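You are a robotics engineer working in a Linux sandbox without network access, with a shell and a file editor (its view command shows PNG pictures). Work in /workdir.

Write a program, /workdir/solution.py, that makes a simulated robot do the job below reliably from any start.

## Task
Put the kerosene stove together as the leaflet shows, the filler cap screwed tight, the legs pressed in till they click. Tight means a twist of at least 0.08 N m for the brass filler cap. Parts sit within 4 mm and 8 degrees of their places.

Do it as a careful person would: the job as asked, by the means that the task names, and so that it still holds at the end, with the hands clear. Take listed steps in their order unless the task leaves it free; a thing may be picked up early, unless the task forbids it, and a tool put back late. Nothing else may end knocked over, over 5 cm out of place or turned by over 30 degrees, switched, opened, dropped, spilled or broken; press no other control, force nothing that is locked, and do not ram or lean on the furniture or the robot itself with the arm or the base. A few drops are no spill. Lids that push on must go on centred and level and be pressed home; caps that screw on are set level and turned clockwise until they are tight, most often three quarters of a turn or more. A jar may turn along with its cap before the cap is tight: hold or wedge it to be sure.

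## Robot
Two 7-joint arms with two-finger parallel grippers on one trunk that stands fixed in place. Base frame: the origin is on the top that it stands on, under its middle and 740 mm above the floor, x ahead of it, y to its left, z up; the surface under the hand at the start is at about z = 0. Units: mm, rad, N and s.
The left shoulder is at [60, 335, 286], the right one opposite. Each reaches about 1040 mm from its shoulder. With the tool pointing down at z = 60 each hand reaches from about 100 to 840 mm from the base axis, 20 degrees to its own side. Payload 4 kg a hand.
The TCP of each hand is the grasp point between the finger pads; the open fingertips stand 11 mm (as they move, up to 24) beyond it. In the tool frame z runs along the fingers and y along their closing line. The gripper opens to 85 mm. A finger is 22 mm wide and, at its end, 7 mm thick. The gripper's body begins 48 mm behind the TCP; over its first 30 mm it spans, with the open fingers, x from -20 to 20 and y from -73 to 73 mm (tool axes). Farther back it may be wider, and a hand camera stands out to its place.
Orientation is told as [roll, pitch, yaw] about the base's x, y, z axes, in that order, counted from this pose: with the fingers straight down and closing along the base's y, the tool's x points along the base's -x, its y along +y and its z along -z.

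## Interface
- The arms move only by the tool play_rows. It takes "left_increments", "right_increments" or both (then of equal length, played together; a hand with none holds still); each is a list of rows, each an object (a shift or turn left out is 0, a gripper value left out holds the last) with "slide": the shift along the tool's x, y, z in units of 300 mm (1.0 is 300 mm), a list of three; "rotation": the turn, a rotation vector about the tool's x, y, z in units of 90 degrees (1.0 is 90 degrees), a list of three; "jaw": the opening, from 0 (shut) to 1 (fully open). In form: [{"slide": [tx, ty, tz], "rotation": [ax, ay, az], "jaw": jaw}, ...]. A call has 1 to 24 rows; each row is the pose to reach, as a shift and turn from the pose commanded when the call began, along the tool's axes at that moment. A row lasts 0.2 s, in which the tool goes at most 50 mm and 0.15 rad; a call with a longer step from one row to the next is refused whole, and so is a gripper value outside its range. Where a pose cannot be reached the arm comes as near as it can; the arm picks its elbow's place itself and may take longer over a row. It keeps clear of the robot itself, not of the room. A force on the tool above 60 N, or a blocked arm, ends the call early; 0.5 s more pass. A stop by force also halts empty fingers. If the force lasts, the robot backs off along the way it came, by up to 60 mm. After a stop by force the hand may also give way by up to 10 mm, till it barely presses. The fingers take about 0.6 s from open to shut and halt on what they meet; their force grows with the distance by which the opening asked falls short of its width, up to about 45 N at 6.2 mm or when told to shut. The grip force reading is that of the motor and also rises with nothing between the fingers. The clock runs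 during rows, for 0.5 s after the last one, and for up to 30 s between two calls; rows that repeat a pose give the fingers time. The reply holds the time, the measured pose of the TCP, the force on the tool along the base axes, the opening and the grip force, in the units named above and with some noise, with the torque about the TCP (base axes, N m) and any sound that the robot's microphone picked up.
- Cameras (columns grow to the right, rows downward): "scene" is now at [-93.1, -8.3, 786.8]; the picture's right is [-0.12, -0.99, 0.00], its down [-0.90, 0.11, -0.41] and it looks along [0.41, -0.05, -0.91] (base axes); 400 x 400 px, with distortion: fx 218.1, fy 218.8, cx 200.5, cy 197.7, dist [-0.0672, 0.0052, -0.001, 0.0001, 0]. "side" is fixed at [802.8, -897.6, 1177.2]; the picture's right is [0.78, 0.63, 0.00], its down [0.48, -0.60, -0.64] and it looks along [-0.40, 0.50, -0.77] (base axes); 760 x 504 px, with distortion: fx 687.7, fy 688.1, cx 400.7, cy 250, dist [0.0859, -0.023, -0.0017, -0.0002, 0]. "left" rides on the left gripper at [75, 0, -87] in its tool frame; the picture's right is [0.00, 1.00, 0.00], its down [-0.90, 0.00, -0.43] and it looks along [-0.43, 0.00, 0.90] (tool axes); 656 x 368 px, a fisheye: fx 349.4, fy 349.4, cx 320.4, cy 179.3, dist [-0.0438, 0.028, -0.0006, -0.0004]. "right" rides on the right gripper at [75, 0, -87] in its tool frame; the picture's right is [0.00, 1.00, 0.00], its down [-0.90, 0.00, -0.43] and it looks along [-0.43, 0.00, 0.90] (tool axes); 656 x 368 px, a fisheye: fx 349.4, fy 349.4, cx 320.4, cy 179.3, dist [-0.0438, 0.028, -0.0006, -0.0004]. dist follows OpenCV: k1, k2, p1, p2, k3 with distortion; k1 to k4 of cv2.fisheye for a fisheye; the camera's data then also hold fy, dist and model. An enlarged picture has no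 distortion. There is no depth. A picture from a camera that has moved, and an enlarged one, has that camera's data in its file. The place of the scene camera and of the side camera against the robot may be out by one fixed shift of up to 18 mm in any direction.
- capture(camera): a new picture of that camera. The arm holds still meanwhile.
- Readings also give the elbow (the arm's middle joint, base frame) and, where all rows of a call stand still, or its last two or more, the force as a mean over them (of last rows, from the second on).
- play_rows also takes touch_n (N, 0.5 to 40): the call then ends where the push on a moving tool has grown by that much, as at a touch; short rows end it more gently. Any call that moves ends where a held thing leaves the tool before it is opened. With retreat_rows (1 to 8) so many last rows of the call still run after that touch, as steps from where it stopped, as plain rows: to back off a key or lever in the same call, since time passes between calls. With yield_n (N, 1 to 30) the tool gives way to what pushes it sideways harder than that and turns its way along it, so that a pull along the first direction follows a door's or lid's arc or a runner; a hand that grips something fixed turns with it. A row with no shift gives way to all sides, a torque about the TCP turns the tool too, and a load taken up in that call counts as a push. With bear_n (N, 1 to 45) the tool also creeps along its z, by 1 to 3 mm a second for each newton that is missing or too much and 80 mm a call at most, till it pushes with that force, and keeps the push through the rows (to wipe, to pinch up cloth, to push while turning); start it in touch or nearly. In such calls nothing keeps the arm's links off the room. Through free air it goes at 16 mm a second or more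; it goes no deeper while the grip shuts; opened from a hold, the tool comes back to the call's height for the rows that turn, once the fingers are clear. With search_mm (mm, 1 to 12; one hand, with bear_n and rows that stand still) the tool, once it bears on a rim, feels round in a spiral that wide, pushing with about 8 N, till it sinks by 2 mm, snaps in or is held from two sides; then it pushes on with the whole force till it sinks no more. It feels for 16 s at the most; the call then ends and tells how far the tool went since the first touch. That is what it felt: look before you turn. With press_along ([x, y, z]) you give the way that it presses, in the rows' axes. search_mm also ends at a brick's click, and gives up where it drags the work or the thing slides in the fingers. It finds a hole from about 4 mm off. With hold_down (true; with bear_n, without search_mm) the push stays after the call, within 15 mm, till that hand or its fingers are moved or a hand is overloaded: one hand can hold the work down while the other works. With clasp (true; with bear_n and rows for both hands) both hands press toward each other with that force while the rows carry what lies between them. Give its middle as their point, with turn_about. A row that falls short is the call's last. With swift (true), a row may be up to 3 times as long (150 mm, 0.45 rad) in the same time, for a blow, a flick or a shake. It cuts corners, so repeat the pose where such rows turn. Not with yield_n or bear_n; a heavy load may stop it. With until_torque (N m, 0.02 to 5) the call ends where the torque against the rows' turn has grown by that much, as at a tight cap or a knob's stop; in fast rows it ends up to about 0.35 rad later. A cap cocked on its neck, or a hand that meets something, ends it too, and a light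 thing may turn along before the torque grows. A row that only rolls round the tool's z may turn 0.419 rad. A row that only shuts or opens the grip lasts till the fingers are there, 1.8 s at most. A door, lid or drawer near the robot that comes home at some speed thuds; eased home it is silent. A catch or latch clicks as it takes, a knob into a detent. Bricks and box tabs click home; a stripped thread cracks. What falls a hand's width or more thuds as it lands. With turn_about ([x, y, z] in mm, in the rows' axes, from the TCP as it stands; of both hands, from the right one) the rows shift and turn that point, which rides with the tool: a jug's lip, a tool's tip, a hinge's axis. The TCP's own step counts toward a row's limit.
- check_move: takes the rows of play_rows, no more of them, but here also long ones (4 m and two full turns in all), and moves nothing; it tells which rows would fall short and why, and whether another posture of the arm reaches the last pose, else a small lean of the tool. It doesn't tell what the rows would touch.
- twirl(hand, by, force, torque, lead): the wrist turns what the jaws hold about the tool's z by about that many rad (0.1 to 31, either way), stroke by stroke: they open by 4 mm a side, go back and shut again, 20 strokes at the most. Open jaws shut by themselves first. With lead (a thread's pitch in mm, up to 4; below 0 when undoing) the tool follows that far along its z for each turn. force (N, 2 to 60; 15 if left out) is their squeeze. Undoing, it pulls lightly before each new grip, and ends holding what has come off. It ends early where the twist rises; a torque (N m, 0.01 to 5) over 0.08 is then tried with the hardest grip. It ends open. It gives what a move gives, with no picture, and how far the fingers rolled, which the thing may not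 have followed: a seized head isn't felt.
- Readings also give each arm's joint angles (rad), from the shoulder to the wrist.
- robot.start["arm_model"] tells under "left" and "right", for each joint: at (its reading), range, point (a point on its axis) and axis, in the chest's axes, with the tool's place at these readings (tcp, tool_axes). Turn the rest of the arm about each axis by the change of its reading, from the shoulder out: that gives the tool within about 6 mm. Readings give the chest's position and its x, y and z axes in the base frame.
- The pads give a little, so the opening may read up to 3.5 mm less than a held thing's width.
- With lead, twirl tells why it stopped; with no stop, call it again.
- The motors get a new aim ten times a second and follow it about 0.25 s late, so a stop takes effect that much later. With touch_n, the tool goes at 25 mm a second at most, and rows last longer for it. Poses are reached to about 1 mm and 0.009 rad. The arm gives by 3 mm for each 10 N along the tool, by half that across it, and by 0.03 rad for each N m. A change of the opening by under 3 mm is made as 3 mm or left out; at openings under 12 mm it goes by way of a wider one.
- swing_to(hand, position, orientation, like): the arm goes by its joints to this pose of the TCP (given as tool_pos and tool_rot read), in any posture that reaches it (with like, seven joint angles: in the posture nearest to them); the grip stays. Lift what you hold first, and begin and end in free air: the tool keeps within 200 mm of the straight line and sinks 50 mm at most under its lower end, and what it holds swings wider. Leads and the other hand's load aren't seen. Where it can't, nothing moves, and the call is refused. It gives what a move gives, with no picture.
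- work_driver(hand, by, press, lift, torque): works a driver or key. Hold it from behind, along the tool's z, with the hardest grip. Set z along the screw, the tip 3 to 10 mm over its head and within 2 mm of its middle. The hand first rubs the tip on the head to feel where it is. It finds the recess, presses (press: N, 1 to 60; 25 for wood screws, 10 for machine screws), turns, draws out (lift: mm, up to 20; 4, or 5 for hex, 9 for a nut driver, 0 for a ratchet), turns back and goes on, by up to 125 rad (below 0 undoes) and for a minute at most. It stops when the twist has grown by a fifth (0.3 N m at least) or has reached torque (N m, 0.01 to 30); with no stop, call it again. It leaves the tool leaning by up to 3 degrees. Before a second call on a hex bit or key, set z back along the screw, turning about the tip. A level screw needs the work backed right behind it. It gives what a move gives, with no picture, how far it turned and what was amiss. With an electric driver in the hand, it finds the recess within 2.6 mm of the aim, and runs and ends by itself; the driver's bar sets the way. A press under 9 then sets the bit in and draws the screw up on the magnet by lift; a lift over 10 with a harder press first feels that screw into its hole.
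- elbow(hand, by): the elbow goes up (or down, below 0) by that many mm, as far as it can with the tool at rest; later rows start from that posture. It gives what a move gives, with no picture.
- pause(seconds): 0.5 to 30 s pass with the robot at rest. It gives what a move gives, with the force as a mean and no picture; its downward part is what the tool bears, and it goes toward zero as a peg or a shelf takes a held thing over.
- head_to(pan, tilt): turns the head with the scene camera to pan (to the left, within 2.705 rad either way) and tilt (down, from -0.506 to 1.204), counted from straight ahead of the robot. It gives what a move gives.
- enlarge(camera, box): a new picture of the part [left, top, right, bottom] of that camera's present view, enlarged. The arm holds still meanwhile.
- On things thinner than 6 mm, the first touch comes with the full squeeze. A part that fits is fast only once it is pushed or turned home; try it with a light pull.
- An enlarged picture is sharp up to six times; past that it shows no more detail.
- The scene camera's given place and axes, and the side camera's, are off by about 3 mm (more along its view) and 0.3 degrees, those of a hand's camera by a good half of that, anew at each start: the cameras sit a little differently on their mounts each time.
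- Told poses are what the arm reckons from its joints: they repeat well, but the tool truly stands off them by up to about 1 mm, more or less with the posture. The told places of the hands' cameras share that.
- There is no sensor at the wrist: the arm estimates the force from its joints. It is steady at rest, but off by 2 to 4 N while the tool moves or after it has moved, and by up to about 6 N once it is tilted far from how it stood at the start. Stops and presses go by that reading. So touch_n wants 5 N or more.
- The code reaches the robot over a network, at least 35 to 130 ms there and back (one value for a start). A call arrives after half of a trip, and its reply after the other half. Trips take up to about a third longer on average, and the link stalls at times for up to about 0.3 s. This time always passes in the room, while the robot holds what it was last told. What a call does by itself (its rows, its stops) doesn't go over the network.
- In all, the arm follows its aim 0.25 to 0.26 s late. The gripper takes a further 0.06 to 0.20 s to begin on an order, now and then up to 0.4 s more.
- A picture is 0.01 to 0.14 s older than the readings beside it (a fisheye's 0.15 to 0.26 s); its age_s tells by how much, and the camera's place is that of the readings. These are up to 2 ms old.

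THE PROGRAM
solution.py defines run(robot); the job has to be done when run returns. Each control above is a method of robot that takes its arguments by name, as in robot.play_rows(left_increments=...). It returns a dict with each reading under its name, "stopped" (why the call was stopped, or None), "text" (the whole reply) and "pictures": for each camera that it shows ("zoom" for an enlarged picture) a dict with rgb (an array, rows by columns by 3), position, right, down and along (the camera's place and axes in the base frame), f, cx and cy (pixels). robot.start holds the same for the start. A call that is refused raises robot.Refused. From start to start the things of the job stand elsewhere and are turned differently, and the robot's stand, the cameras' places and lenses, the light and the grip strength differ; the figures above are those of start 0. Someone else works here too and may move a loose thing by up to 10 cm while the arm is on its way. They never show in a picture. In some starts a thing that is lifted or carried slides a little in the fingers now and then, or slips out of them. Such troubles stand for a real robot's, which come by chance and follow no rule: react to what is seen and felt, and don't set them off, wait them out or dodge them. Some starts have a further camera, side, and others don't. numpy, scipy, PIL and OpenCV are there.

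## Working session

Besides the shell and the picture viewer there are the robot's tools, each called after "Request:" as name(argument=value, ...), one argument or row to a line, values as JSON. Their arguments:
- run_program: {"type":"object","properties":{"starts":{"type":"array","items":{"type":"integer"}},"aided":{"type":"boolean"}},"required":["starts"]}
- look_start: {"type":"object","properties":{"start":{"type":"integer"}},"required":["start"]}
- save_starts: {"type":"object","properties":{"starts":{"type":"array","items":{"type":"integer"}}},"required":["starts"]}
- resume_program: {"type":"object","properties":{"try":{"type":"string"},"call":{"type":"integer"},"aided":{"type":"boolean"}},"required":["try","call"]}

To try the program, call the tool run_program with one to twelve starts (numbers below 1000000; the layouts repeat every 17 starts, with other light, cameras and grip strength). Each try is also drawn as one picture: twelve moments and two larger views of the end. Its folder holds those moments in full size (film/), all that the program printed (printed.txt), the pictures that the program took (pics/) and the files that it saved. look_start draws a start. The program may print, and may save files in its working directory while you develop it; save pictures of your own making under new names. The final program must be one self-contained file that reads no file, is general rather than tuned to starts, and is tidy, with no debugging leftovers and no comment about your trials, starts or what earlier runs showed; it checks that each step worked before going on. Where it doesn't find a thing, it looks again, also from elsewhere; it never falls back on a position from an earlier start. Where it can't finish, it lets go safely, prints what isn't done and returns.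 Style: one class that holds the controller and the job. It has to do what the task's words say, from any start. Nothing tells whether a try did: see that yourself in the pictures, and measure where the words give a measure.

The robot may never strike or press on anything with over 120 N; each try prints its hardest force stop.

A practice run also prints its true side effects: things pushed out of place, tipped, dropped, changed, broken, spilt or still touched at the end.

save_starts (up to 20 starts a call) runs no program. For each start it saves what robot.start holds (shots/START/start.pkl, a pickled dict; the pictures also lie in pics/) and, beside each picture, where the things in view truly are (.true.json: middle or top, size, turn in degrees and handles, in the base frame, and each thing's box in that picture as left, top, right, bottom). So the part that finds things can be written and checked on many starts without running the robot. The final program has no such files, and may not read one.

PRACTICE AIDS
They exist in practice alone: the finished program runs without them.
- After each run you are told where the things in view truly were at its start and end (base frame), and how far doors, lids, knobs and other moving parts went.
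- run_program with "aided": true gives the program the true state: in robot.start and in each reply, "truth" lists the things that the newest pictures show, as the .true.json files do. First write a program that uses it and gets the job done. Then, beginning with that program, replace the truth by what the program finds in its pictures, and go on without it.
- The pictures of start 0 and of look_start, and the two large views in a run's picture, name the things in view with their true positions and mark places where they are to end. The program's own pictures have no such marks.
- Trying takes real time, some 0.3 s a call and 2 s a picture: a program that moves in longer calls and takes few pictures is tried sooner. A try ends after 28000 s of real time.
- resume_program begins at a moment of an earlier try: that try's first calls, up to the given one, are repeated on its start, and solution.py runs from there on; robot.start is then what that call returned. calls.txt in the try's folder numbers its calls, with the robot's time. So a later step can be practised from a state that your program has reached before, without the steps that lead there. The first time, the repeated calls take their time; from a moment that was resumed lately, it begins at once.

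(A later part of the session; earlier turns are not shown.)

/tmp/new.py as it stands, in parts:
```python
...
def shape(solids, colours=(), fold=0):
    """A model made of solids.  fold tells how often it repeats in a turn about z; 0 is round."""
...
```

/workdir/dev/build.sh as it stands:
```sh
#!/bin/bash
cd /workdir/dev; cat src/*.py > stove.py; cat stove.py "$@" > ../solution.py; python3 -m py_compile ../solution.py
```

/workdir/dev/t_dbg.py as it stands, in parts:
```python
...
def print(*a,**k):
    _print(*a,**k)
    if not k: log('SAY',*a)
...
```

```bash
cd /workdir/dev; cat src/f_parts.py
```

```text
    # ------------------------------------------------------------ choosing a grip

    def hold(self, hand, part, poses, grip, near, costs=0.0, taking=False):
        """The handiest way to hold a part by a grip at one of the poses, in reach and touching nothing."""
        shut = hand_model(round(grip.width)).skin
        costs = np.repeat(np.broadcast_to(costs, len(poses)), len(spins(part.model)))
        poses = (np.array(poses)[:, None] @ spins(part.model)).reshape(-1, 4, 4)
        tools = poses @ grip.tool
        tilts = np.arccos(np.clip(-tools[:, 2, 2], -1, 1))
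        level = np.minimum(carried(poses, part.model.skin)[..., 2].min(1), 0)
        lowest = (shut @ tools[:, 2, :3].T).min(0) + tools[:, 2, 3]
        fair = (tilts < 95 * DEG) & (np.abs(tools[:, 2, 1]) < 0.75) & (lowest > level + 0.3)
        costs, choices, best = costs + 4 * tilts + 4 * np.abs(tools[:, 2, 1]), [], None
        for number in [k for k in np.argsort(costs) if fair[k]][:48]:
            joints, cost = self.posture(hand, tools[number], near)
            if joints is not None:
                choices.append(Record(cost=cost + costs[number], tool=tools[number], pose=poses[number], joints=joints))
        for choice in sorted(choices, key=lambda choice: choice.cost):
            if best and best.cost <= choice.cost:
                break
            if self.vet(hand, part, grip, choice, taking) and (not best or choice.cost < best.cost) \
                    and self.can_get(hand, near, shifted(choice.tool, (110 if taking else 70) * choice.way)):
                best = choice
        return best

    def vet(self, hand, part, grip, hold, taking):
        """Whether the hand can get to a hold and away.  Notes the ways in and out, and adds to its cost."""
        others, tool, itself = self.standing(part), hold.tool, Record(model=part.model, pose=hold.pose)
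        fingers = carried(tool, hand_model(round(grip.width + grip.spare)).skin)
        balls, radii = arm_balls(forward(self.arms[hand], hold.joints)[0])
        pillar = self.pillars[OTHER[hand]]
        from_robot = min(gap(fingers, [MAST, self.pillars[hand][0]], reach=35),
                         gap(fingers + [[0 * Z], [150 * Z]], pillar, 3.0),
                         gap(balls[:, 6:], [MAST, *pillar], radii[6:] + 6))
        if from_robot < 12 or (gaps(balls[0, 6:], others, 70) - radii[6:]).min() < 11 \
                or gap(carried(tool, hand_model(round(grip.width)).skin), others, reach=1) < 0.3:
            return False
        hold.cost += (35 - from_robot) / 10 + self.dislike(hand, tool)

        def room_along(way, *left_behind):
            if self.posture(hand, shifted(tool, 110 * way), hold.joints)[0] is None:
                return 0.0
            swept = fingers + np.array([0, 12, 30, 60, 85, 110])[:, None, None] * way
            return min(gap(swept, others, reach=12), 4 * gap(swept, left_behind, reach=3) + 1)

        back, up = -tool[:3, 2], unit(Z - tool[:3, 1] * tool[2, 1]) if taking else Z
        free = above = room_along(up, itself)
        hold.way, hold.lift = up, Z
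        if taking and back @ up < 0.99:
            behind, above = room_along(back, itself), room_along(up)
            if behind > min(free, 3):
                hold.way, free = back, behind
            if part.strayed and (above < 1 or gap(surface(part) + 20 * Z, others) < -2):
                hold.lift, above = back, behind
                hold.cost += 3 * (gap(surface(part) + 20 * back, others) < -2)
        foot = carried(hold.pose, sole(part.model)) + 12 * Z
        hold.cost += (12 - free) / 4 + 4 * hidden(foot, self.eye(hand, tool)[:3, 3], others).mean()
        return min(free, above) > 1

    def plan(self, part, grips, targets, costs):
        """The hand, the grip and the holds with which to take a part and to put it at one of the targets."""
        poses = [part.pose]
        if part.kind in REVERSIBLE and part.pose[2, 2] < 0.7:
            poses.append(upended(part))

        def least(grip, ends, more=0.0):
            tools = np.array(ends)[:, None] @ spins(part.model) @ grip.tool
            return (4 * np.arccos(np.clip(-tools[..., 2, 2], -1, 1)).min(1) + more).min()

        best, enough = None, np.inf
        for bound, _, grip in sorted((grip.cost + least(grip, poses) + least(grip, targets, costs), number, grip)
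                                     for number, grip in enumerate(grips)):
            if bound > enough:
                break
            for hand in HANDS:
                take = self.hold(hand, part, poses, grip, self.joints(hand), taking=True)
                if not take:
                    continue
                drawn_back = self.posture(hand, shifted(take.tool, 110 * take.way), take.joints)[0]
                put = self.hold(hand, part, targets, grip, drawn_back, costs)
                if put and (not best or grip.cost + take.cost + put.cost < best.cost):
                    best = Record(cost=grip.cost + take.cost + put.cost, hand=hand, grip=grip, take=take, put=put)
                    enough = min(enough, bound + 4.5, best.cost - 1)
        return best

    def free_spots(self, part):
        """A few clear places on the table, near a part, at which both hands are at ease."""
        spots = grid(self.table, 25)
        taken = np.vstack([surface(thing)[::4, :2] for thing in self.obstacles(part)])
        room = np.minimum(cKDTree(taken).query(spots[:, :2])[0], -outside(self.table, spots) - 50) - part.model.size / 2
        shoulders = [arm.points[1] for arm in self.arms.values()]
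        stretch = sum(np.abs(np.linalg.norm((spots - shoulder)[:, :2], axis=1) - 430) for shoulder in shoulders)
        away = np.linalg.norm((spots - middle(part))[:, :2], axis=1)
        merit = 4 * np.minimum(room, 75) - 0.3 * stretch - 0.2 * np.abs(away - 120) - np.maximum(250 - spots[:, 0], 0)
        for _ in range(4):
            spot = spots[merit.argmax()]
            merit[np.linalg.norm(spots - spot, axis=1) < 110] = -np.inf
            yield spot

    def lays(self, part):
        """For a few clear places, the poses in which a part can rest there, and their costs.

        Upright is best.  Else it had better lie turned well away from how it lies now, which is found unhandy.
        """
        stances = [frame(rotation=turn(Z, yaw)) @ shifted(stance, -carried(stance, part.model.centre) * (1, 1, 0))
                   for stance in STANCES[part.kind]
                   for yaw in np.arange(0, 360, 45 if part.model.fold or abs(stance[2, 2]) < 0.99 else 360) * DEG]
        stances, level = np.array(stances), 2 if abs(part.pose[2, 2]) < 0.9 else 0
        tilts, turned = np.arccos(stances[:, 2, 2]), turn(Z, 135 * DEG) @ part.pose[:3, level]
        costs = 8.0 * tilts + 3 * (tilts > 0.1) * (1 - stances[:, :2, level] @ unit(turned[:2]))
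        for spot in self.free_spots(part):
            yield shifted(stances, spot), costs

    def plan_aside(self, part, grips):
        """A plan for laying a part down at a clear place."""
        return next(filter(None, (self.plan(part, grips, *lay) for lay in self.lays(part))), None)

    def plan_dragging(self, part):
        """A plan for drawing a flat part over the table, away from other things and toward a clear place."""
        points, clear_place, targets, costs = surface(part), next(self.free_spots(part)), [], []
        for shift in (polar(55, angle) for angle in np.arange(0, 360, 30) * DEG):
            room = [gap(points + share * shift, self.obstacles(part)) for share in np.linspace(0, 1, 6)]
            if min(room) > min(room[0] - 1, 8) and outside(self.table, middle(part) + shift) < -35:
                targets.append(shifted(part.pose, shift))
                costs.append(np.linalg.norm(middle(part) + shift - clear_place) / 25 - room[-1] / 8)
        return self.plan(part, dragging_grips(part), targets, np.array(costs) - min(costs)) if targets else None

    def plan_fitting(self, part, step, seat):
        """A plan for putting a part into a seat or, if that is deep, far enough for it to drop home."""
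        targets = [seat, shifted(seat, (step.depth - 14) * Z)] if step.depth > 30 else [seat]
        return self.plan(part, usual_grips(part), targets, 6.0 * np.arange(len(targets)))

    def is_handy(self, part):
        """Whether a part can be taken from above by one of its usual grips."""
        return any(self.hold(hand, part, [part.pose], grip, self.joints(hand), taking=True)
                   for grip in GRIPS[part.kind] if grip.cost == 0 and grip.tool[2, 2] < -0.85 for hand in HANDS)

    def hemmed_in(self, step, seat):
        """The loose parts that would no longer be handy once a step is done."""
        near = [part for part in self.things if part.kind in STANDING_UP and part.kind != step.kind and not part.fitted
                and part.relaid < 2 and np.linalg.norm((middle(part) - seat[:3, 3])[:2]) < 280]
        self.things.append(new_thing(step.kind, seat))
        near = [part for part in near if not self.is_handy(part)]
        self.things.pop()
        return [part for part in near if self.is_handy(part)]

    def choose(self, step, seat):
        """The part to move next for a step, a plan for it, and whether that only lays it down handier.

        So are laid down parts that the step would hem in, and those that cannot go straight to
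        their seat, or only awkwardly: with the hand nearly level, or a pot rest held lengthwise.
        A pot rest that lies flat where no grip fits is dragged into the open.
        """
        for part in self.hemmed_in(step, seat):
            if plan := self.plan_aside(part, usual_grips(part)):
                return part, plan, True
        loose = sorted((thing for thing in self.of_kind(step.kind) if not thing.fitted),
                       key=lambda part: np.linalg.norm(middle(part) - seat[:3, 3]))
        for parts in ([part for part in loose if part.strayed], [part for part in loose if not part.strayed]):
            fallbacks = []
            for part in parts:
                if plan := self.plan_fitting(part, step, seat):
                    awkward = plan.put.tool[2, 2] > -0.64 or (part.kind == "rest" and plan.grip.width > 10)
                    if not awkward or part.relaid > 1 or part.kind not in STANDING_UP:
                        return part, plan, False
                    fallbacks.append((part, plan, False))
            for part in parts:
                if part.relaid < 3 and (plan := self.plan_aside(part, usual_grips(part))):
                    return part, plan, True
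            if fallbacks:
                return fallbacks[0]
            for part in parts:
                if part.relaid < 3 and (plan := self.plan_aside(part, makeshift_grips(part, self.standing(part)))):
                    return part, plan, True
                if part.kind == "rest" and crown(part)[2] < 15 and (plan := self.plan_dragging(part)):
                    return part, plan, True
        return self.doubt(min(loose, key=lambda part: part.doubts), "cannot be reached")

    # ------------------------------------------------------------ taking and putting

    def sight(self, hand, thing, shift, earlier=()):
        """Look at a thing that stands within so many mm of where it is known, and note its place."""
        views = [*earlier, self.view(hand, self.around(thing, shift + 4))]
        seen = Record(model=thing.model, pose=thing.pose)
        freedom = np.vstack([on_table(thing, shift, shift * DEG), freedom_of([(1.2 if earlier else 0.3) * Z])])
        fit(views, seen, self.standing(thing), freedom)
        if refine(views[-1:], Record(**vars(seen)), self.standing(thing), freedom) < 0.3:
            self.doubt(thing)
        thing.pose = seen.pose
        return views

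    def straddle(self, hand, part, grip, way=Z):
        """Bring the open fingers round a part, coming against a way."""
        tips = carried(part.pose @ grip.tool, (0, 0, finger_reach(grip.width)))
        clear = min(((surface(part) - tips) @ way).max(), 45) + 8
        self.set_jaw(hand, grip.width + grip.spare)
        self.travel(hand, shifted(part.pose @ grip.tool, way * min(clear + max(62, 115 - crown(part)[2]), 110)))
        self.way_out[hand] = way
        views = self.sight(hand, part, 10)
        self.reach(hand, shifted(part.pose @ grip.tool, way * clear), 1.5)
        self.sight(hand, part, 2.5, views)
        self.reach(hand, shifted(part.pose @ grip.tool, way * clear), 0.7)
        left = (self.tool(hand) - part.pose @ grip.tool)[:3, 3] @ way
        if self.push(hand, -left * way, 4.0, 9) > 2.5:
            raise RuntimeError(f"the fingers ran into something at the {part.kind}")

    def grasp(self, hand, part, grip):
        self.set_jaw(hand, 0)
        if abs(self.opening(hand) - grip.width + 0.5) > 3.5:
            raise RuntimeError(f"the fingers did not shut on the {part.kind}")

    def pick(self, hand, part, grip, hold):
        """Take a part by a grip and lift it."""
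        part.pose = hold.pose
        self.straddle(hand, part, grip, hold.way)
        self.grasp(hand, part, grip)
        part.origin, part.grip, part.in_hand = part.pose, grip, inverse(self.tool(hand)) @ part.pose
        part.in_hand[1, 3] = inverse(grip.tool)[1, 3]
        self.held[hand], part.as_taken, width = part, part.in_hand, self.opening(hand)
        if self.push(hand, hold.lift * (80 - 35 * hold.lift[2]), 10.0, 20) > 10 or abs(self.opening(hand) - width) > 3:
            raise RuntimeError(f"the {part.kind} did not come up with the hand")
        self.way_out[hand] = Z

    def ahead(self, hand, tool):
        """The level direction in which a hand's camera looks past the fingers."""
        level = unit(np.cross(tool[:3, 1], Z))
        return level * np.sign(level @ (tool - self.eye(hand, tool))[:3, 3])

    def outlook(self, hand, entry):
        """A pose of the held part near the one at which it enters its seat, from which the seat can be seen."""
        part, choices = self.held[hand], []
        mouth, tool = carried(entry, sole(part.model)), entry @ inverse(part.in_hand)
        gripper = hand_model(round(self.opening(hand)))
        for aside in (0, 10, 20, 35, -35, -60):
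            for height in (15, 25, 40):
                shift = aside * self.ahead(hand, tool) + height * Z
                load = [Record(model=part.model, pose=shifted(entry, shift)),
                        Record(model=gripper, pose=shifted(tool, shift))]
                if aside == 0 or min(gap(surface(thing), self.standing()) for thing in load) > 6:
                    covered = hidden(mouth, self.eye(hand, load[1].pose)[:3, 3], load).mean()
                    choices.append((covered + np.linalg.norm(shift) / 150, len(choices), load[0].pose))
        return min(choices)[2]

    def see_in_hand(self, hand, view):
        """Whether a view shows the held part, which may have slid or swung in the fingers.  Notes its place."""
        part, tool = self.held[hand], self.tool(hand)
        x, y, z = tool[:3, :3].T
< truncated lines 249-346 >
...ing is seen to have tipped under a pot rest."""
        view, outward = self.view(hand, self.around(ring, 0)), unit((entry[:3, 3] - middle(ring)) * (1, 1, 0))
        hinge, axis = ring.pose[:3, 3] + 40 * outward, np.cross(Z, outward)
        sights = [Record(model=ring.model, pose=twisted(ring.pose, np.append(0 * Z, angle * axis), hinge))
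                  for angle in (0.0, 0.06, 0.12, 0.2)]
        freedom = freedom_of([2 * X, 2 * Y, 2 * Z], [0.035 * axis, 0.015 * outward, 0.015 * Z])
        best = max(sights, key=lambda seen: fit([view], seen, [*self.standing(ring), self.held[hand]], freedom))
        return angle_between(best.pose[:3, 2], entry[:3, 2])

    def sink(self, hand, pose, touches):
        """Push the held part down to a pose, anew after each light touch.  Gives how many mm are left."""
        part = self.held[hand]
        for touch in touches:
            left = part.pose[2, 3] - pose[2, 3]
            if left > 2:
                self.push(hand, -Z * (left + 1.5), 1.0 if left < 13 else 2.5, touch)
        return part.pose[2, 3] - pose[2, 3]

    def down(self, hand):
        """Straight down, told in a hand's tool frame."""
        return (-Z @ self.tool(hand)[:3, :3]).tolist()

    def bear(self, hand, force, **options):
        """Press straight down with a force."""
        self.act("play_rows", **{hand + "_increments": [{}] * 10}, bear_n=force, press_along=self.down(hand), **options)

    def feel(self, hand):
        """Search for the seat with the held part, which bears on its rim."""
        self.bear(hand, 9, search_mm=3.5)
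        self.bear(hand, 2)

    def release(self, hand):
        """Open the fingers and lift them clear of the part that they held."""
        part, self.held[hand] = self.held[hand], None
        self.set_jaw(hand, part.grip.width + part.grip.spare)
        tips = carried(self.tool(hand), (0, 0, finger_reach(part.grip.width)))
        self.line(hand, shifted(self.tool(hand), Z * (crown(part)[2] + 15 - tips[2])), 10.0)

    def set_down(self, hand, pose):
        """Put the held part down at a pose."""
        part = self.held[hand]
        if np.linalg.norm((part.pose - pose)[:2, 3]) > 5:
            self.travel(hand, shifted(pose, 60 * Z) @ inverse(part.in_hand))
            seen = self.see_in_hand(hand, self.view(hand, self.around(part, 15)))
            if seen and not is_at(part, shifted(pose, 60 * Z), 4.0):
                pose = self.as_held(hand, [pose])
                self.travel(hand, shifted(pose, 60 * Z) @ inverse(part.in_hand))
            self.hover(hand, shifted(pose, 50 * Z), 0.7)
        if self.sink(hand, pose, (7, 8)) > 5:
            self.feel(hand)
            if self.sink(hand, pose, (7,)) > 5:
                raise RuntimeError(f"the {part.kind} does not go down where it should")
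        self.release(hand)
        part.pose = pose

    def lay_aside(self, hand, pose):
        """Put the held part down at a pose on the bare table."""
        part = self.held[hand]
        self.set_down(hand, pose)
        part.strayed, part.block, part.relaid = False, None, part.relaid + 1

    def drag(self, hand, part, grip, hold, pose):
        """Draw a part over the table to a pose, with the shut fingertips bearing on it.  It may turn on the way."""
        self.straddle(hand, part, grip, hold.way)
        self.push(hand, -6 * Z, 1.0, 6)
        self.bear(hand, 7)
        self.line(hand, shifted(self.tool(hand), (pose - hold.pose)[:3, 3]), 3.0, bear_n=7, press_along=self.down(hand))
        self.line(hand, shifted(self.tool(hand), 60 * Z), 10.0)
        part.pose, self.way_out[hand] = pose, Z
        self.lose(part)

    def let_go(self, hand):
        """Lower the held part till something bears it, and leave it there."""
        part = self.held[hand]
        for _ in range(6):
            if self.push(hand, -72 * Z, 3.0, 7) > 3:
                break
        self.release(hand)
        self.lose(part)

    def put_back(self, hand):
        """Empty a hand: where the part came from if that is near or a hole, else at a clear place, else right there."""
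        part = self.held[hand]
        if part.block or np.linalg.norm((part.pose - part.origin)[:3, 3]) < 12:
            self.attempt(self.set_down, hand, part.origin)
        for lay in self.lays(part):
            if self.held[hand] and self.attempt(lambda: self.lay_aside(hand, self.as_held(hand, *lay))) and part.doubts:
                self.lose(part)
        if self.held[hand]:
            self.let_go(hand)

    def recover(self):
        """Put back what the hands hold, and take them clear of what they were at."""
        for hand in HANDS:
            if self.held[hand]:
                self.attempt(self.put_back, hand)
            if self.tool(hand)[2, 3] < 300:
                self.attempt(self.set_jaw, hand, self.opening(hand) + 5)
                self.attempt(self.push, hand, 60 * self.way_out[hand], 10.0, 15)
            self.way_out[hand] = Z

    # ------------------------------------------------------------ the steps

    def bases(self, step):
        return [thing for thing in self.of_kind(step.base) if thing.fitted]

    def seat(self, step):
        bases = self.bases(step)
        return (bases[0] if len(bases) == 1 else self.tank).pose @ step.place

    def sits(self, view, part, seat):
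        """Whether a view shows a part on a seat.  If so, its place is noted."""
        stove = self.stove(part)
        register(view, stove, [*self.standing(part, *stove), Record(model=part.model, pose=seat)])
        seen = Record(model=part.model, pose=seat)
        support = fit([view], seen, self.standing(part), freedom_of([2 * X, 2 * Y, 2 * Z], [0.03 * X, 0.03 * Y]))
        like_its_hole = part.kind == "wick" and angle_between(view.pose[:3, 3] - crown(seen), Z) < 15 * DEG
        if support < 0.4 or like_its_hole or not is_at(seen, seat):
            return False
        part.pose = shifted(seat, (middle(seen) - carried(seat, part.model.centre)) * (1, 1, 0))
        return True

    def level(self, hand, ring):
        """Tap the ring down over a leg where it has tipped up and stuck.  Gives the hand that is then above it."""
        legs = self.of_kind("leg")
        for _ in range(3):
            seen = Record(model=ring.model, pose=ring.pose)
            fit([self.view(hand, self.around(ring, 10))], seen, self.standing(ring),
                freedom_of([3 * X, 3 * Y, 3 * Z], [0.05 * X, 0.05 * Y, 0.01 * Z]))
            heights = carried(seen.pose @ inverse(ring.pose), [crown(leg) for leg in legs])[:, 2]
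            if np.ptp(heights) < 3.2:
                break
            leg = legs[heights.argmax()]
            inside_the_rim = shifted(leg.pose, 3 * unit((middle(ring) - middle(leg)) * (1, 1, 0)))
            hand, pose = self.handiest(leg, inside_the_rim, TAPPING_GRIP)
            self.take_turn(hand, pose)
            self.set_jaw(hand, TAPPING_GRIP.width + TAPPING_GRIP.spare)
            self.travel(hand, shifted(pose @ TAPPING_GRIP.tool, 45 * Z))
            self.reach(hand, shifted(pose @ TAPPING_GRIP.tool, 15 * Z), 0.7)
            self.push(hand, -20 * Z, 1.5, 10)
            self.line(hand, shifted(self.tool(hand), 70 * Z))
        return hand

    def confirm(self, hand, part, seat):
        """See that a part sits on a seat: with the hand that put it there, or else from another side."""
        part.pose = seat
        if part.kind in ("ring", "rest"):
            hand = self.level(hand, *self.of_kind("ring"))
        points, outward = self.around(part, 30), np.arctan2(*(middle(part) - middle(self.tank))[1::-1])
        sides = [polar(0.6, outward + angle, 1) for angle in (-1, 1)]
        if not (self.sits(self.view(hand, points), part, seat)
                or self.sits(self.look_from(sides, crown(part), 130, points), part, seat)):
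            self.lose(part)
            raise RuntimeError(f"the {part.kind} does not sit in its place")

    def install(self, step):
        """Put a part on the seat of a step.  Gives the part, or None if it was only laid down handier."""
        seat = self.seat(step)
        for part in self.of_kind(step.kind):
            if part.strayed and is_at(part, seat, 3.5):
                part.pose = seat
                return part
        part, plan, aside = self.choose(step, seat)
        self.take_turn(plan.hand, plan.take.tool, plan.put.tool)
        if not plan.grip.width:
            self.drag(plan.hand, part, plan.grip, plan.take, plan.put.pose)
            return None
        self.pick(plan.hand, part, plan.grip, plan.take)
        if aside:
            self.lay_aside(plan.hand, plan.put.pose)
            return None
        self.insert(plan.hand, self.bases(step), plan.put.pose, step.depth - (plan.put.pose - seat)[2, 3])
        self.release(plan.hand)
        self.confirm(plan.hand, part, self.seat(step))
        return part

    def take_hold(self, part, grip, hand, pose):
        """Shut the fingers of a hand on a part that is on the stove."""
        part.pose = pose
        self.take_turn(hand, pose @ grip.tool)
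        self.straddle(hand, part, grip)
        self.grasp(hand, part, grip)

    def handiest(self, leg, pose, grip):
        """The hand, and the turn of a leg's pose on the stove, with which a grip on it is had best."""
        holds = [(self.hold(hand, leg, [pose], grip, self.joints(hand)), hand) for hand in HANDS]
        holds = [(hold.cost, hand, hold.pose) for hold, hand in holds if hold]
        if not holds:
            raise RuntimeError("the leg cannot be reached")
        return min(holds)[1:]

    def press(self, leg):
        """Press a leg home, with the fingertips bearing on the shoulder under its pin."""
        hand, pose = self.handiest(leg, leg.pose, PRESSING_GRIP)
        self.take_hold(leg, PRESSING_GRIP, hand, pose)
        for force in (20, 32, 45):
            if not self.snapped:
                self.bear(hand, force)
        if not self.snapped:
            self.line(hand, shifted(self.tool(hand), -10 * Z), 0.5)
        self.bear(hand, 2)
        self.set_jaw(hand, PRESSING_GRIP.width + PRESSING_GRIP.spare)
        self.line(hand, shifted(self.tool(hand), 30 * Z), 10.0)
        if not self.snapped:
            raise RuntimeError("the leg has not clicked")

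    def wrench(self, cap):
        """The hand and the pose of the cap from which half a turn can be made, starting clear of the tray."""
        choices = []
        for hand, arm in self.arms.items():
            for yaw in np.array([0, 180, -30, 150, 30, 210]) * DEG:
                pose = frame(cap.pose[:3, 3], self.tank.pose[:3, :3] @ turn(Z, yaw))
                joints, cost = self.posture(hand, pose @ TURNING_GRIP.tool, self.joints(hand))
                if joints is not None and joints[6] * (arm.axes[6] @ arm.tool[:, 2]) < -0.75:
                    choices.append((cost + 3 * abs(np.sin(yaw)), hand, yaw, pose))
        if not choices:
            raise RuntimeError("the cap cannot be reached")
        return min(choices)[1::2]

    def tighten(self, cap, seat):
        """Screw the cap down by half turns, till the wrist feels it tight."""
        grip = TURNING_GRIP
        hand, pose = self.wrench(cap)
        self.take_hold(cap, grip, hand, pose)
        start = self.tool(hand)
        for stroke in range(8):
            if stroke >= 4:
                self.act("twirl", hand=hand, by=0.5, force=40, torque=0.1, lead=3.0)
                if "torque" in (self.now["stopped"] or ""):
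                    break
                self.grasp(hand, cap, grip)
            self.roll(hand, np.pi + 0.08, 0.3, 3.0)
            self.set_jaw(hand, grip.width + grip.spare)
            height = self.tool(hand)[2, 3]
            self.line(hand, shifted(self.tool(hand), 32 * Z))
            self.roll(hand, -np.pi, 0.4)
            self.reach(hand, shifted(start, Z * (height + 32 - start[2, 3])), 0.7)
            self.push(hand, Z * (max(height, start[2, 3] - 6) - self.tool(hand)[2, 3]), 4.0, 9)
            self.grasp(hand, cap, grip)
        else:
            raise RuntimeError("the cap does not get tight")
        self.line(hand, shifted(self.tool(hand), 70 * Z), 15.0)
        cap.pose = shifted(seat, -6 * Z)
        self.shift_stove(self.view(hand, self.around(self.tank, 0)), [self.tank], 6)
        self.confirm(hand, cap, self.tank.pose @ frame(NECK - 12 * Z))

    def work(self, step):
        """Do what is left of a step."""
        for sought in list(self.lost):
            if {step.kind, step.base, "tank"} & {member.kind for member in sought.members}:
                self.retrieve(sought)
        for hand in sorted(set(HANDS) - self.calibrated):
            self.calibrate(hand)
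        if not step.part:
            step.part = self.install(step)
            if not step.part:
                return
            step.part.fitted, step.part.strayed, step.part.doubts, step.part.block = True, False, 0, None
        if step.kind == "cap":
            self.tighten(step.part, self.seat(step))
        if step.kind == "leg" and not self.snapped:
            self.press(step.part)
        step.done, self.snapped = True, False

    def inspect(self):
        """Look at the finished stove from two sides for parts that have been pushed off their seats."""
        open_to_view = [step for step in self.steps if step.kind in ("spreader", "wide tube", "ring", "rest")]
        points = np.vstack([self.around(step.part, 10) for step in open_to_view])
        target = np.append(middle(self.tank)[:2], points[:, 2].max())
        for angle in (0.5, 0.5 + np.pi, 2.0):
            view = self.look_from([polar(0.5, angle, 1)], target, 170, points)
            open_to_view = [step for step in open_to_view if not self.sits(view, step.part, step.part.pose)]
            if not open_to_view:
                return
        for step in open_to_view[::-1]:
            self.lose(step.part)

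    def assemble(self):
        """Do the steps in their order, each again where it went wrong."""
        while left := [step for step in self.steps if not step.done]:
            step, began = left[0], self.now["clock"]
            if step.tries >= 24 or step.seconds > PATIENCE:
                raise RuntimeError(f"giving up on the {step.kind}")
            if not self.attempt(self.work, step):
                self.recover()
            elif all(step.done for step in self.steps):
                self.attempt(self.inspect)
            step.tries, step.seconds = step.tries + 1, step.seconds + self.now["clock"] - began

    def run(self):
        """Do the job, take the hands clear, and tell what is left."""
        if self.attempt(self.survey):
            self.attempt(self.assemble)
        self.recover()
        for hand in HANDS:
            self.attempt(self.take_turn, hand)
        left = [step.kind for step in self.steps if not step.done]
        print("Not done: " + ", ".join(left) if left else "The stove is together.")


def run(robot):
    StoveBuilder(robot).run()
```

```bash
cd /workdir/dev; cat /tmp/w_old.txt; pkill -f walk.py; ./build.sh; awk 'length>120' ../solution.py; python3 unused.py | grep -v nodoc; wc ../solution.py; cp ../solution.py final_063.py; rm -rf src_063; cp -r src src_063; md5sum ../solution.py
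```

```text
0 034_start29 16 . . . . . . . . . . . . . . 18s
1 034_start31 7 . . . . . . . R . . . . . . 37s
2 034_start33 16 . . . . . . . . . . . . . . 11s
3 034_start34 16 . . . . . . . . . . . . . . 23s
attrs never read {'favoured'}
  2283  15041 122693 ../solution.py
f338c5bc09ab7bbc387b248e847e4209  ../solution.py
```

```bash
cd /workdir; ls runs | tail -25; cat dev/mont.py; ls runs/060_start146/film
```

```text
054_start126
054_start127
055_start128
055_start129
055_start130
055_start131
055_start132
055_start133
056_start129
057_start129
058_start129
059_start134
059_start135
059_start136
059_start137
059_start138
059_start139
060_start140
060_start141
060_start142
060_start143
060_start144
060_start146
061_start143
062_start143
import cv2,numpy as np,glob,sys
run,out=sys.argv[1],sys.argv[2]; ns=[int(a) for a in sys.argv[3:]]
def g(n):
    f=glob.glob('/workdir/runs/%s*/pics/%03d_*.png'%(run,n))[0]; im=cv2.imread(f); s=400/im.shape[0]
    im=cv2.resize(im,None,fx=s,fy=s,interpolation=cv2.INTER_AREA); o_=np.zeros((400,400,3),np.uint8); w=min(400,im.shape[1]); o=(im.shape[1]-w)//2; o_[:,:w]=im[:,o:o+w]
    o_=(255*(o_/255.)**0.7).astype(np.uint8)
    cv2.putText(o_,str(n),(5,20),0,0.7,(0,255,255),2); return o_
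ims=[g(n) for n in ns]; ims+=[np.zeros((400,400,3),np.uint8)]*(-len(ims)%4)
cv2.imwrite(out,np.vstack([np.hstack(ims[k:k+4]) for k in range(0,len(ims),4)]))
00_0s.png
01_42s.png
02_109s.png
03_189s.png
04_287s.png
05_396s.png
06_553s.png
07_777s.png
08_1008s.png
09_1244s.png
10_1457s.png
11_1683s.png
```

```bash
cd /workdir; cat > dev/ends.py <<'E'
import cv2,numpy as np,glob,sys
ims=[]
for pat in sys.argv[2:]:
  for d in sorted(glob.glob('/workdir/runs/%s*'%pat)):
    f=glob.glob(d+'/film/11_*.png')
    if not f: continue
    im=cv2.imread(f[0]); s=480/im.shape[1]; im=cv2.resize(im,None,fx=s,fy=s,interpolation=cv2.INTER_AREA)
    o=np.zeros((360,480,3),np.uint8); h=min(360,im.shape[0]); o[:h]=im[:h]
    cv2.putText(o,d.split('start')[-1],(5,22),0,0.8,(0,255,255),2); ims.append(o)
ims+=[np.zeros((360,480,3),np.uint8)]*(-len(ims)%4)
cv2.imwrite(sys.argv[1],np.vstack([np.hstack(ims[k:k+4]) for k in range(0,len(ims),4)]))
E
python3 dev/ends.py /tmp/ends.png 059 060; ls runs/060_start146; python3 -c "
import cv2;print(cv2.imread('/workdir/runs/060_start146/film/11_1683s.png').shape)"
```

```text
calls.txt
film
film.png
pics
printed.txt
solution.py
(400, 640, 3)
```

View /tmp/ends.png

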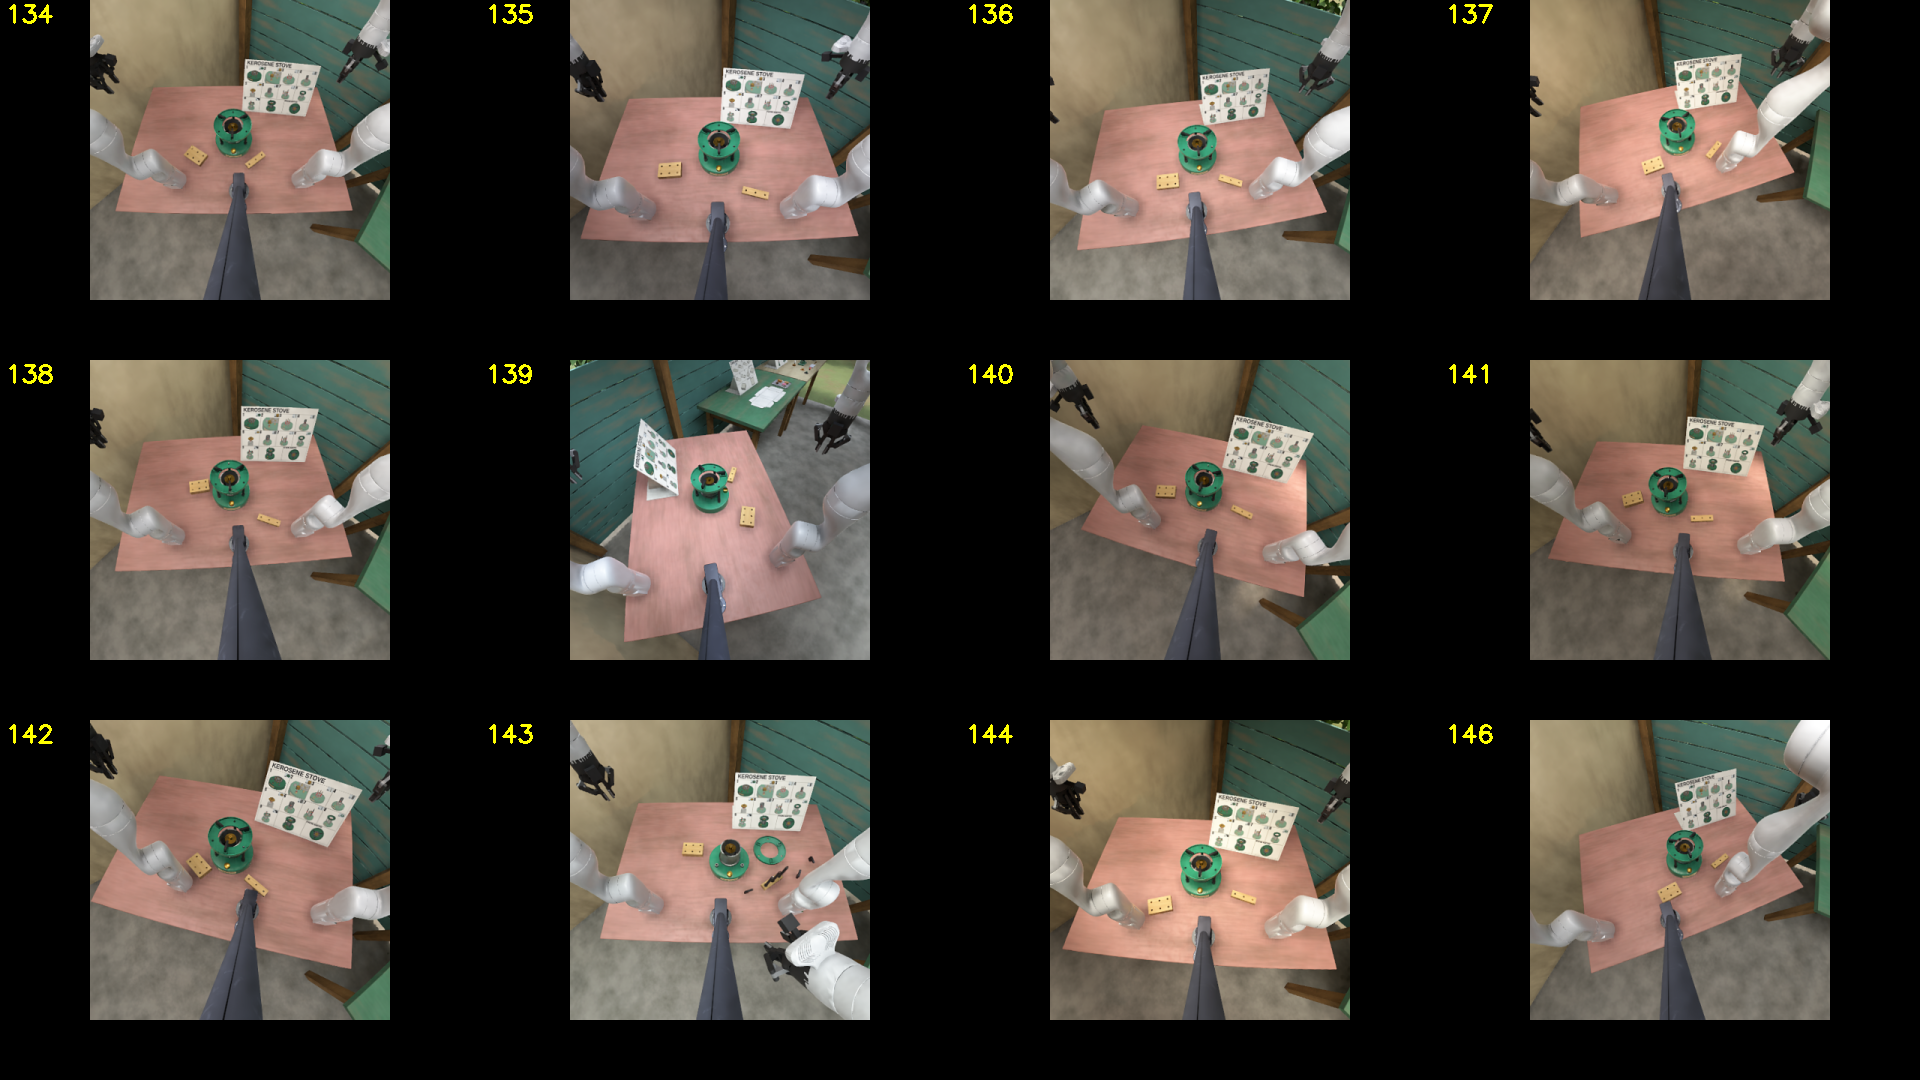

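Request:
run_program(
  starts=[143,145,147,148,149,150],
)

```text
start 143: the program ran to its end; ended at 1179 s after 633 calls; force stops 0; side effects: none; picture: runs/063_start143/film.png
truly, at the start (base frame, mm): stiff wick middle [352.0, 198.0, 33.0], turned -92.0 degrees; stiff wick middle [392.0, 197.0, 33.0], turned -92.0 degrees; stiff wick middle [351.0, 158.0, 33.0], turned -92.0 degrees; stiff wick middle [391.0, 157.0, 33.0], turned -92.0 degrees; stiff wick middle [349.0, 118.0, 33.0], turned -92.0 degrees; stiff wick middle [389.0, 117.0, 33.0], turned -92.0 degrees; narrow flame tube middle [524.0, 45.0, 40.0], turned 115.0 degrees; brass flame spreader middle [212.0, 415.0, 13.0], turned 4.0 degrees; wide flame tube middle [524.0, 216.0, 44.0], turned 144.0 degrees; stove top ring middle [377.0, -278.0, 8.0], turned -90.0 degrees; iron pot rest middle [130.0, -139.0, 15.0], turned 108.0 degrees; iron pot rest middle [306.0, -504.0, 15.0], turned 9.0 degrees; iron pot rest middle [225.0, -414.0, 15.0], turned 156.0 degrees; brass filler cap middle [93.0, 85.0, 9.0], turned -23.0 degrees; stove leg middle [161.0, -229.0, 74.0], turned -57.0 degrees; stove leg middle [186.0, -266.0, 74.0], turned -57.0 degrees
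truly, at the end (base frame, mm): stiff wick middle [291.0, -77.0, 79.0], turned -137.0 degrees; stiff wick middle [321.0, -60.0, 79.0], turned -120.0 degrees; stiff wick middle [262.0, -25.0, 79.0], turned -121.0 degrees; stiff wick middle [261.0, -60.0, 79.0], turned -120.0 degrees; stiff wick middle [321.0, -26.0, 79.0], turned -105.0 degrees; stiff wick middle [291.0, -9.0, 79.0], turned -120.0 degrees; narrow flame tube middle [291.0, -43.0, 119.0], turned 85.0 degrees; brass flame spreader middle [291.0, -43.0, 165.0], turned 95.0 degrees; wide flame tube middle [291.0, -43.0, 123.0], turned 100.0 degrees; stove top ring middle [291.0, -43.0, 184.0], turned -91.0 degrees; iron pot rest middle [322.0, 9.0, 197.0], turned 59.0 degrees; iron pot rest middle [321.0, -95.0, 197.0], turned -60.0 degrees; iron pot rest middle [231.0, -42.0, 197.0], turned -180.0 degrees; brass filler cap middle [205.0, -43.0, 59.0], turned -33.0 degrees; stove leg middle [366.0, -43.0, 120.0], turned 12.0 degrees; stove leg middle [254.0, 22.0, 120.0], turned 75.0 degrees
The stove is together.

start 145: the program ran to its end; ended at 1185 s after 663 calls; force stops 0; side effects: none; picture: runs/063_start145/film.png
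truly, at the start (base frame, mm): stiff wick middle [280.0, 306.0, 33.0], turned -110.0 degrees; stiff wick middle [317.0, 292.0, 33.0], turned -110.0 degrees; stiff wick middle [266.0, 269.0, 33.0], turned -110.0 degrees; stiff wick middle [303.0, 255.0, 33.0], turned -110.0 degrees; stiff wick middle [252.0, 231.0, 33.0], turned -110.0 degrees; stiff wick middle [289.0, 217.0, 33.0], turned -110.0 degrees; narrow flame tube middle [318.0, 422.0, 40.0], turned 163.0 degrees; brass flame spreader middle [451.0, 390.0, 13.0], turned 71.0 degrees; wide flame tube middle [533.0, 204.0, 44.0], turned -140.0 degrees; stove top ring middle [377.0, -207.0, 8.0], turned -90.0 degrees; iron pot rest middle [155.0, -222.0, 15.0], turned 145.0 degrees; iron pot rest middle [145.0, -85.0, 15.0], turned 112.0 degrees; iron pot rest middle [228.0, -440.0, 15.0], turned -134.0 degrees; brass filler cap middle [140.0, 359.0, 9.0], turned -18.0 degrees; stove leg middle [235.0, -143.0, 74.0], turned -89.0 degrees; stove leg middle [235.0, -188.0, 74.0], turned -89.0 degrees
truly, at the end (base frame, mm): stiff wick middle [319.0, 11.0, 79.0], turned -130.0 degrees; stiff wick middle [290.0, -6.0, 79.0], turned -120.0 degrees; stiff wick middle [260.0, 45.0, 79.0], turned -116.0 degrees; stiff wick middle [290.0, 62.0, 79.0], turned -114.0 degrees; stiff wick middle [319.0, 46.0, 79.0], turned -120.0 degrees; narrow flame tube middle [290.0, 28.0, 119.0], turned 89.0 degrees; brass flame spreader middle [290.0, 27.0, 165.0], turned 12.0 degrees; wide flame tube middle [291.0, 27.0, 123.0], turned 176.0 degrees; stove top ring middle [289.0, 28.0, 184.0], turned -90.0 degrees; iron pot rest middle [229.0, 28.0, 197.0], turned -180.0 degrees; iron pot rest middle [320.0, 81.0, 197.0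], turned 60.0 degrees; iron pot rest middle [320.0, -23.0, 197.0], turned -60.0 degrees; brass filler cap middle [204.0, 28.0, 59.0], turned -30.0 degrees; stove leg middle [365.0, 28.0, 120.0], turned 30.0 degrees; stove leg middle [252.0, 93.0, 120.0], turned 75.0 degrees; stove leg middle [252.0, -37.0, 120.0], turned 75.0 degrees
The stove is together.

start 147: the program ran to its end; ended at 1192 s after 639 calls; force stops 0; side effects: none; picture: runs/063_start147/film.png
truly, at the start (base frame, mm): stiff wick middle [175.0, 166.0, 33.0], turned -110.0 degrees; stiff wick middle [213.0, 152.0, 33.0], turned -110.0 degrees; stiff wick middle [162.0, 128.0, 33.0], turned -110.0 degrees; stiff wick middle [199.0, 114.0, 33.0], turned -110.0 degrees; stiff wick middle [148.0, 91.0, 33.0], turned -110.0 degrees; stiff wick middle [185.0, 77.0, 33.0], turned -110.0 degrees; narrow flame tube middle [275.0, 352.0, 40.0], turned 173.0 degrees; brass flame spreader middle [427.0, 380.0, 13.0], turned 133.0 degrees; wide flame tube middle [462.0, 259.0, 44.0], turned -60.0 degrees; stove top ring middle [412.0, -242.0, 8.0], turned -90.0 degrees; iron pot rest middle [323.0, -394.0, 15.0], turned -34.0 degrees; iron pot rest middle [266.0, -432.0, 15.0], turned -47.0 degrees; iron pot rest middle [285.0, -327.0, 15.0], turned -45.0 degrees; brass filler cap middle [357.0, 322.0, 9.0], turned 160.0 degrees; stove leg middle [230.0, -167.0, 74.0], turned -94.0 degrees; stove leg middle [227.0, -211.0, 74.0], turned -94.0 degrees
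truly, at the end (base frame, mm): stiff wick middle [357.0, -24.0, 79.0], turned -136.0 degrees; stiff wick middle [298.0, 11.0, 79.0], turned -122.0 degrees; stiff wick middle [327.0, -41.0, 79.0], turned -136.0 degrees; stiff wick middle [328.0, 27.0, 79.0], turned -136.0 degrees; stiff wick middle [298.0, -23.0, 79.0], turned -136.0 degrees; stiff wick middle [357.0, 9.0, 79.0], turned -136.0 degrees; narrow flame tube middle [328.0, -7.0, 119.0], turned 143.0 degrees; brass flame spreader middle [329.0, -7.0, 165.0], turned 72.0 degrees; wide flame tube middle [328.0, -8.0, 123.0], turned -106.0 degrees; stove top ring middle [327.0, -7.0, 184.0], turned -91.0 degrees; iron pot rest middle [267.0, -6.0, 197.0], turned 180.0 degrees; iron pot rest middle [358.0, -60.0, 197.0], turned -61.0 degrees; iron pot rest middle [358.0, 45.0, 197.0], turned 60.0 degrees; brass filler cap middle [241.0, -6.0, 59.0], turned 117.0 degrees; stove leg middle [402.0, -8.0, 120.0], turned -31.0 degrees; stove leg middle [291.0, 58.0, 120.0], turned 75.0 degrees
The stove is together.

start 148: the program ran to its end; ended at 1377 s after 752 calls; force stops 0; side effects: none; picture: runs/063_start148/film.png
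truly, at the start (base frame, mm): stiff wick middle [218.0, 325.0, 33.0], turned -113.0 degrees; stiff wick middle [255.0, 310.0, 33.0], turned -113.0 degrees; stiff wick middle [202.0, 288.0, 33.0], turned -113.0 degrees; stiff wick middle [239.0, 273.0, 33.0], turned -113.0 degrees; stiff wick middle [187.0, 251.0, 33.0], turned -113.0 degrees; stiff wick middle [224.0, 236.0, 33.0], turned -113.0 degrees; narrow flame tube middle [379.0, 237.0, 40.0], turned -128.0 degrees; brass flame spreader middle [326.0, 412.0, 13.0], turned 163.0 degrees; wide flame tube middle [485.0, 334.0, 44.0], turned 131.0 degrees; stove top ring middle [377.0, -207.0, 8.0], turned -90.0 degrees; iron pot rest middle [276.0, -324.0, 15.0], turned -46.0 degrees; iron pot rest middle [237.0, -348.0, 15.0], turned -107.0 degrees; iron pot rest middle [263.0, -411.0, 15.0], turned 42.0 degrees; brass filler cap middle [286.0, 473.0, 9.0], turned 8.0 degrees; stove leg middle [252.0, -163.0, 74.0], turned -127.0 degrees; stove leg middle [225.0, -199.0, 74.0], turned -127.0 degrees
truly, at the end (base frame, mm): stiff wick middle [321.0, 11.0, 79.0], turned -134.0 degrees; stiff wick middle [292.0, -6.0, 79.0], turned -134.0 degrees; stiff wick middle [262.0, 44.0, 79.0], turned -120.0 degrees; stiff wick middle [291.0, 62.0, 79.0], turned -134.0 degrees; stiff wick middle [321.0, 45.0, 79.0], turned -134.0 degrees; narrow flame tube middle [292.0, 27.0, 119.0], turned -132.0 degrees; brass flame spreader middle [291.0, 27.0, 165.0], turned 88.0 degrees; wide flame tube middle [292.0, 27.0, 123.0], turned 74.0 degrees; stove top ring middle [292.0, 28.0, 184.0], turned -89.0 degrees; iron pot rest middle [320.0, 81.0, 197.0], turned 61.0 degrees; iron pot rest middle [232.0, 26.0, 197.0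], turned -179.0 degrees; iron pot rest middle [323.0, -24.0, 197.0], turned -59.0 degrees; brass filler cap middle [205.0, 27.0, 59.0], turned -79.0 degrees; stove leg middle [366.0, 28.0, 120.0], turned -30.0 degrees; stove leg middle [254.0, 92.0, 120.0], turned -45.0 degrees; stove leg middle [254.0, -37.0, 120.0], turned 45.0 degrees
the wide tube slipped out of the left hand
the ring slipped out of the left hand
the ring slipped out of the right hand
the rest slipped out of the right hand
The stove is together.

start 149: the program ran to its end; ended at 1203 s after 645 calls; force stops 0; side effects: none; picture: runs/063_start149/film.png
truly, at the start (base frame, mm): stiff wick middle [133.0, 267.0, 33.0], turned -64.0 degrees; stiff wick middle [169.0, 285.0, 33.0], turned -64.0 degrees; stiff wick middle [151.0, 231.0, 33.0], turned -64.0 degrees; stiff wick middle [187.0, 249.0, 33.0], turned -64.0 degrees; stiff wick middle [168.0, 195.0, 33.0], turned -64.0 degrees; stiff wick middle [204.0, 213.0, 33.0], turned -64.0 degrees; narrow flame tube middle [499.0, 313.0, 40.0], turned -49.0 degrees; brass flame spreader middle [522.0, 219.0, 13.0], turned -72.0 degrees; wide flame tube middle [338.0, 381.0, 44.0], turned 57.0 degrees; stove top ring middle [412.0, -171.0, 8.0], turned -90.0 degrees; iron pot rest middle [115.0, -169.0, 15.0], turned 91.0 degrees; iron pot rest middle [406.0, -421.0, 15.0], turned 88.0 degrees; iron pot rest middle [152.0, -238.0, 15.0], turned 169.0 degrees; brass filler cap middle [240.0, 301.0, 9.0], turned -55.0 degrees; stove leg middle [185.0, -42.0, 74.0], turned -91.0 degrees; stove leg middle [184.0, -87.0, 74.0], turned -91.0 degrees
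truly, at the end (base frame, mm): stiff wick middle [355.0, 46.0, 79.0], turned -46.0 degrees; stiff wick middle [325.0, 30.0, 79.0], turned 15.0 degrees; stiff wick middle [297.0, 81.0, 79.0], turned -75.0 degrees; stiff wick middle [326.0, 98.0, 79.0], turned -85.0 degrees; stiff wick middle [356.0, 81.0, 79.0], turned -91.0 degrees; narrow flame tube middle [326.0, 63.0, 119.0], turned -93.0 degrees; brass flame spreader middle [326.0, 64.0, 165.0], turned -104.0 degrees; wide flame tube middle [326.0, 63.0, 123.0], turned -4.0 degrees; stove top ring middle [326.0, 64.0, 184.0], turned -91.0 degrees; iron pot rest middle [357.0, 115.0, 197.0], turned 60.0 degrees; iron pot rest middle [355.0, 11.0, 197.0], turned -60.0 degrees; iron pot rest middle [265.0, 64.0, 197.0], turned 180.0 degrees; brass filler cap middle [240.0, 65.0, 59.0], turned -68.0 degrees; stove leg middle [401.0, 63.0, 120.0], turned 30.0 degrees; stove leg middle [289.0, 129.0, 120.0], turned 74.0 degrees; stove leg middle [287.0, -1.0, 120.0], turned 75.0 degrees
The stove is together.

start 150: the program ran to its end; ended at 1244 s after 658 calls; force stops 0; side effects: none; picture: runs/063_start150/film.png
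truly, at the start (base frame, mm): stiff wick middle [106.0, 249.0, 33.0], turned -117.0 degrees; stiff wick middle [142.0, 232.0, 33.0], turned -117.0 degrees; stiff wick middle [89.0, 214.0, 33.0], turned -117.0 degrees; stiff wick middle [124.0, 196.0, 33.0], turned -117.0 degrees; stiff wick middle [71.0, 178.0, 33.0], turned -117.0 degrees; stiff wick middle [106.0, 160.0, 33.0], turned -117.0 degrees; narrow flame tube middle [421.0, 201.0, 40.0], turned 154.0 degrees; brass flame spreader middle [255.0, 348.0, 13.0], turned -44.0 degrees; wide flame tube middle [388.0, 332.0, 44.0], turned 141.0 degrees; stove top ring middle [377.0, -207.0, 8.0], turned -90.0 degrees; iron pot rest middle [262.0, -423.0, 15.0], turned -33.0 degrees; iron pot rest middle [143.0, -281.0, 15.0], turned 172.0 degrees; iron pot rest middle [214.0, -303.0, 15.0], turned 24.0 degrees; brass filler cap middle [487.0, 439.0, 9.0], turned -156.0 degrees; stove leg middle [134.0, -96.0, 74.0], turned -109.0 degrees; stove leg middle [120.0, -138.0, 74.0], turned -109.0 degrees
truly, at the end (base frame, mm): stiff wick middle [321.0, 12.0, 79.0], turned -106.0 degrees; stiff wick middle [262.0, 45.0, 79.0], turned -136.0 degrees; stiff wick middle [292.0, -5.0, 79.0], turned 15.0 degrees; stiff wick middle [292.0, 63.0, 79.0], turned -136.0 degrees; stiff wick middle [262.0, 11.0, 79.0], turned -151.0 degrees; stiff wick middle [322.0, 45.0, 79.0], turned -150.0 degrees; narrow flame tube middle [292.0, 28.0, 119.0], turned 124.0 degrees; brass flame spreader middle [292.0, 28.0, 165.0], turned -59.0 degrees; wide flame tube middle [291.0, 28.0, 123.0], turned 79.0 degrees; stove top ring middle [292.0, 28.0, 184.0], turned -91.0 degrees; iron pot rest middle [322.0, -24.0, 197.0], turned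 -61.0 degrees; iron pot rest middle [231.0, 29.0, 197.0], turned 179.0 degrees; iron pot rest middle [323.0, 80.0, 197.0], turned 59.0 degrees; brass filler cap middle [206.0, 29.0, 59.0], turned 131.0 degrees; stove leg middle [367.0, 28.0, 120.0], turned 13.0 degrees; stove leg middle [255.0, 94.0, 120.0], turned 75.0 degrees
The stove is together.
```

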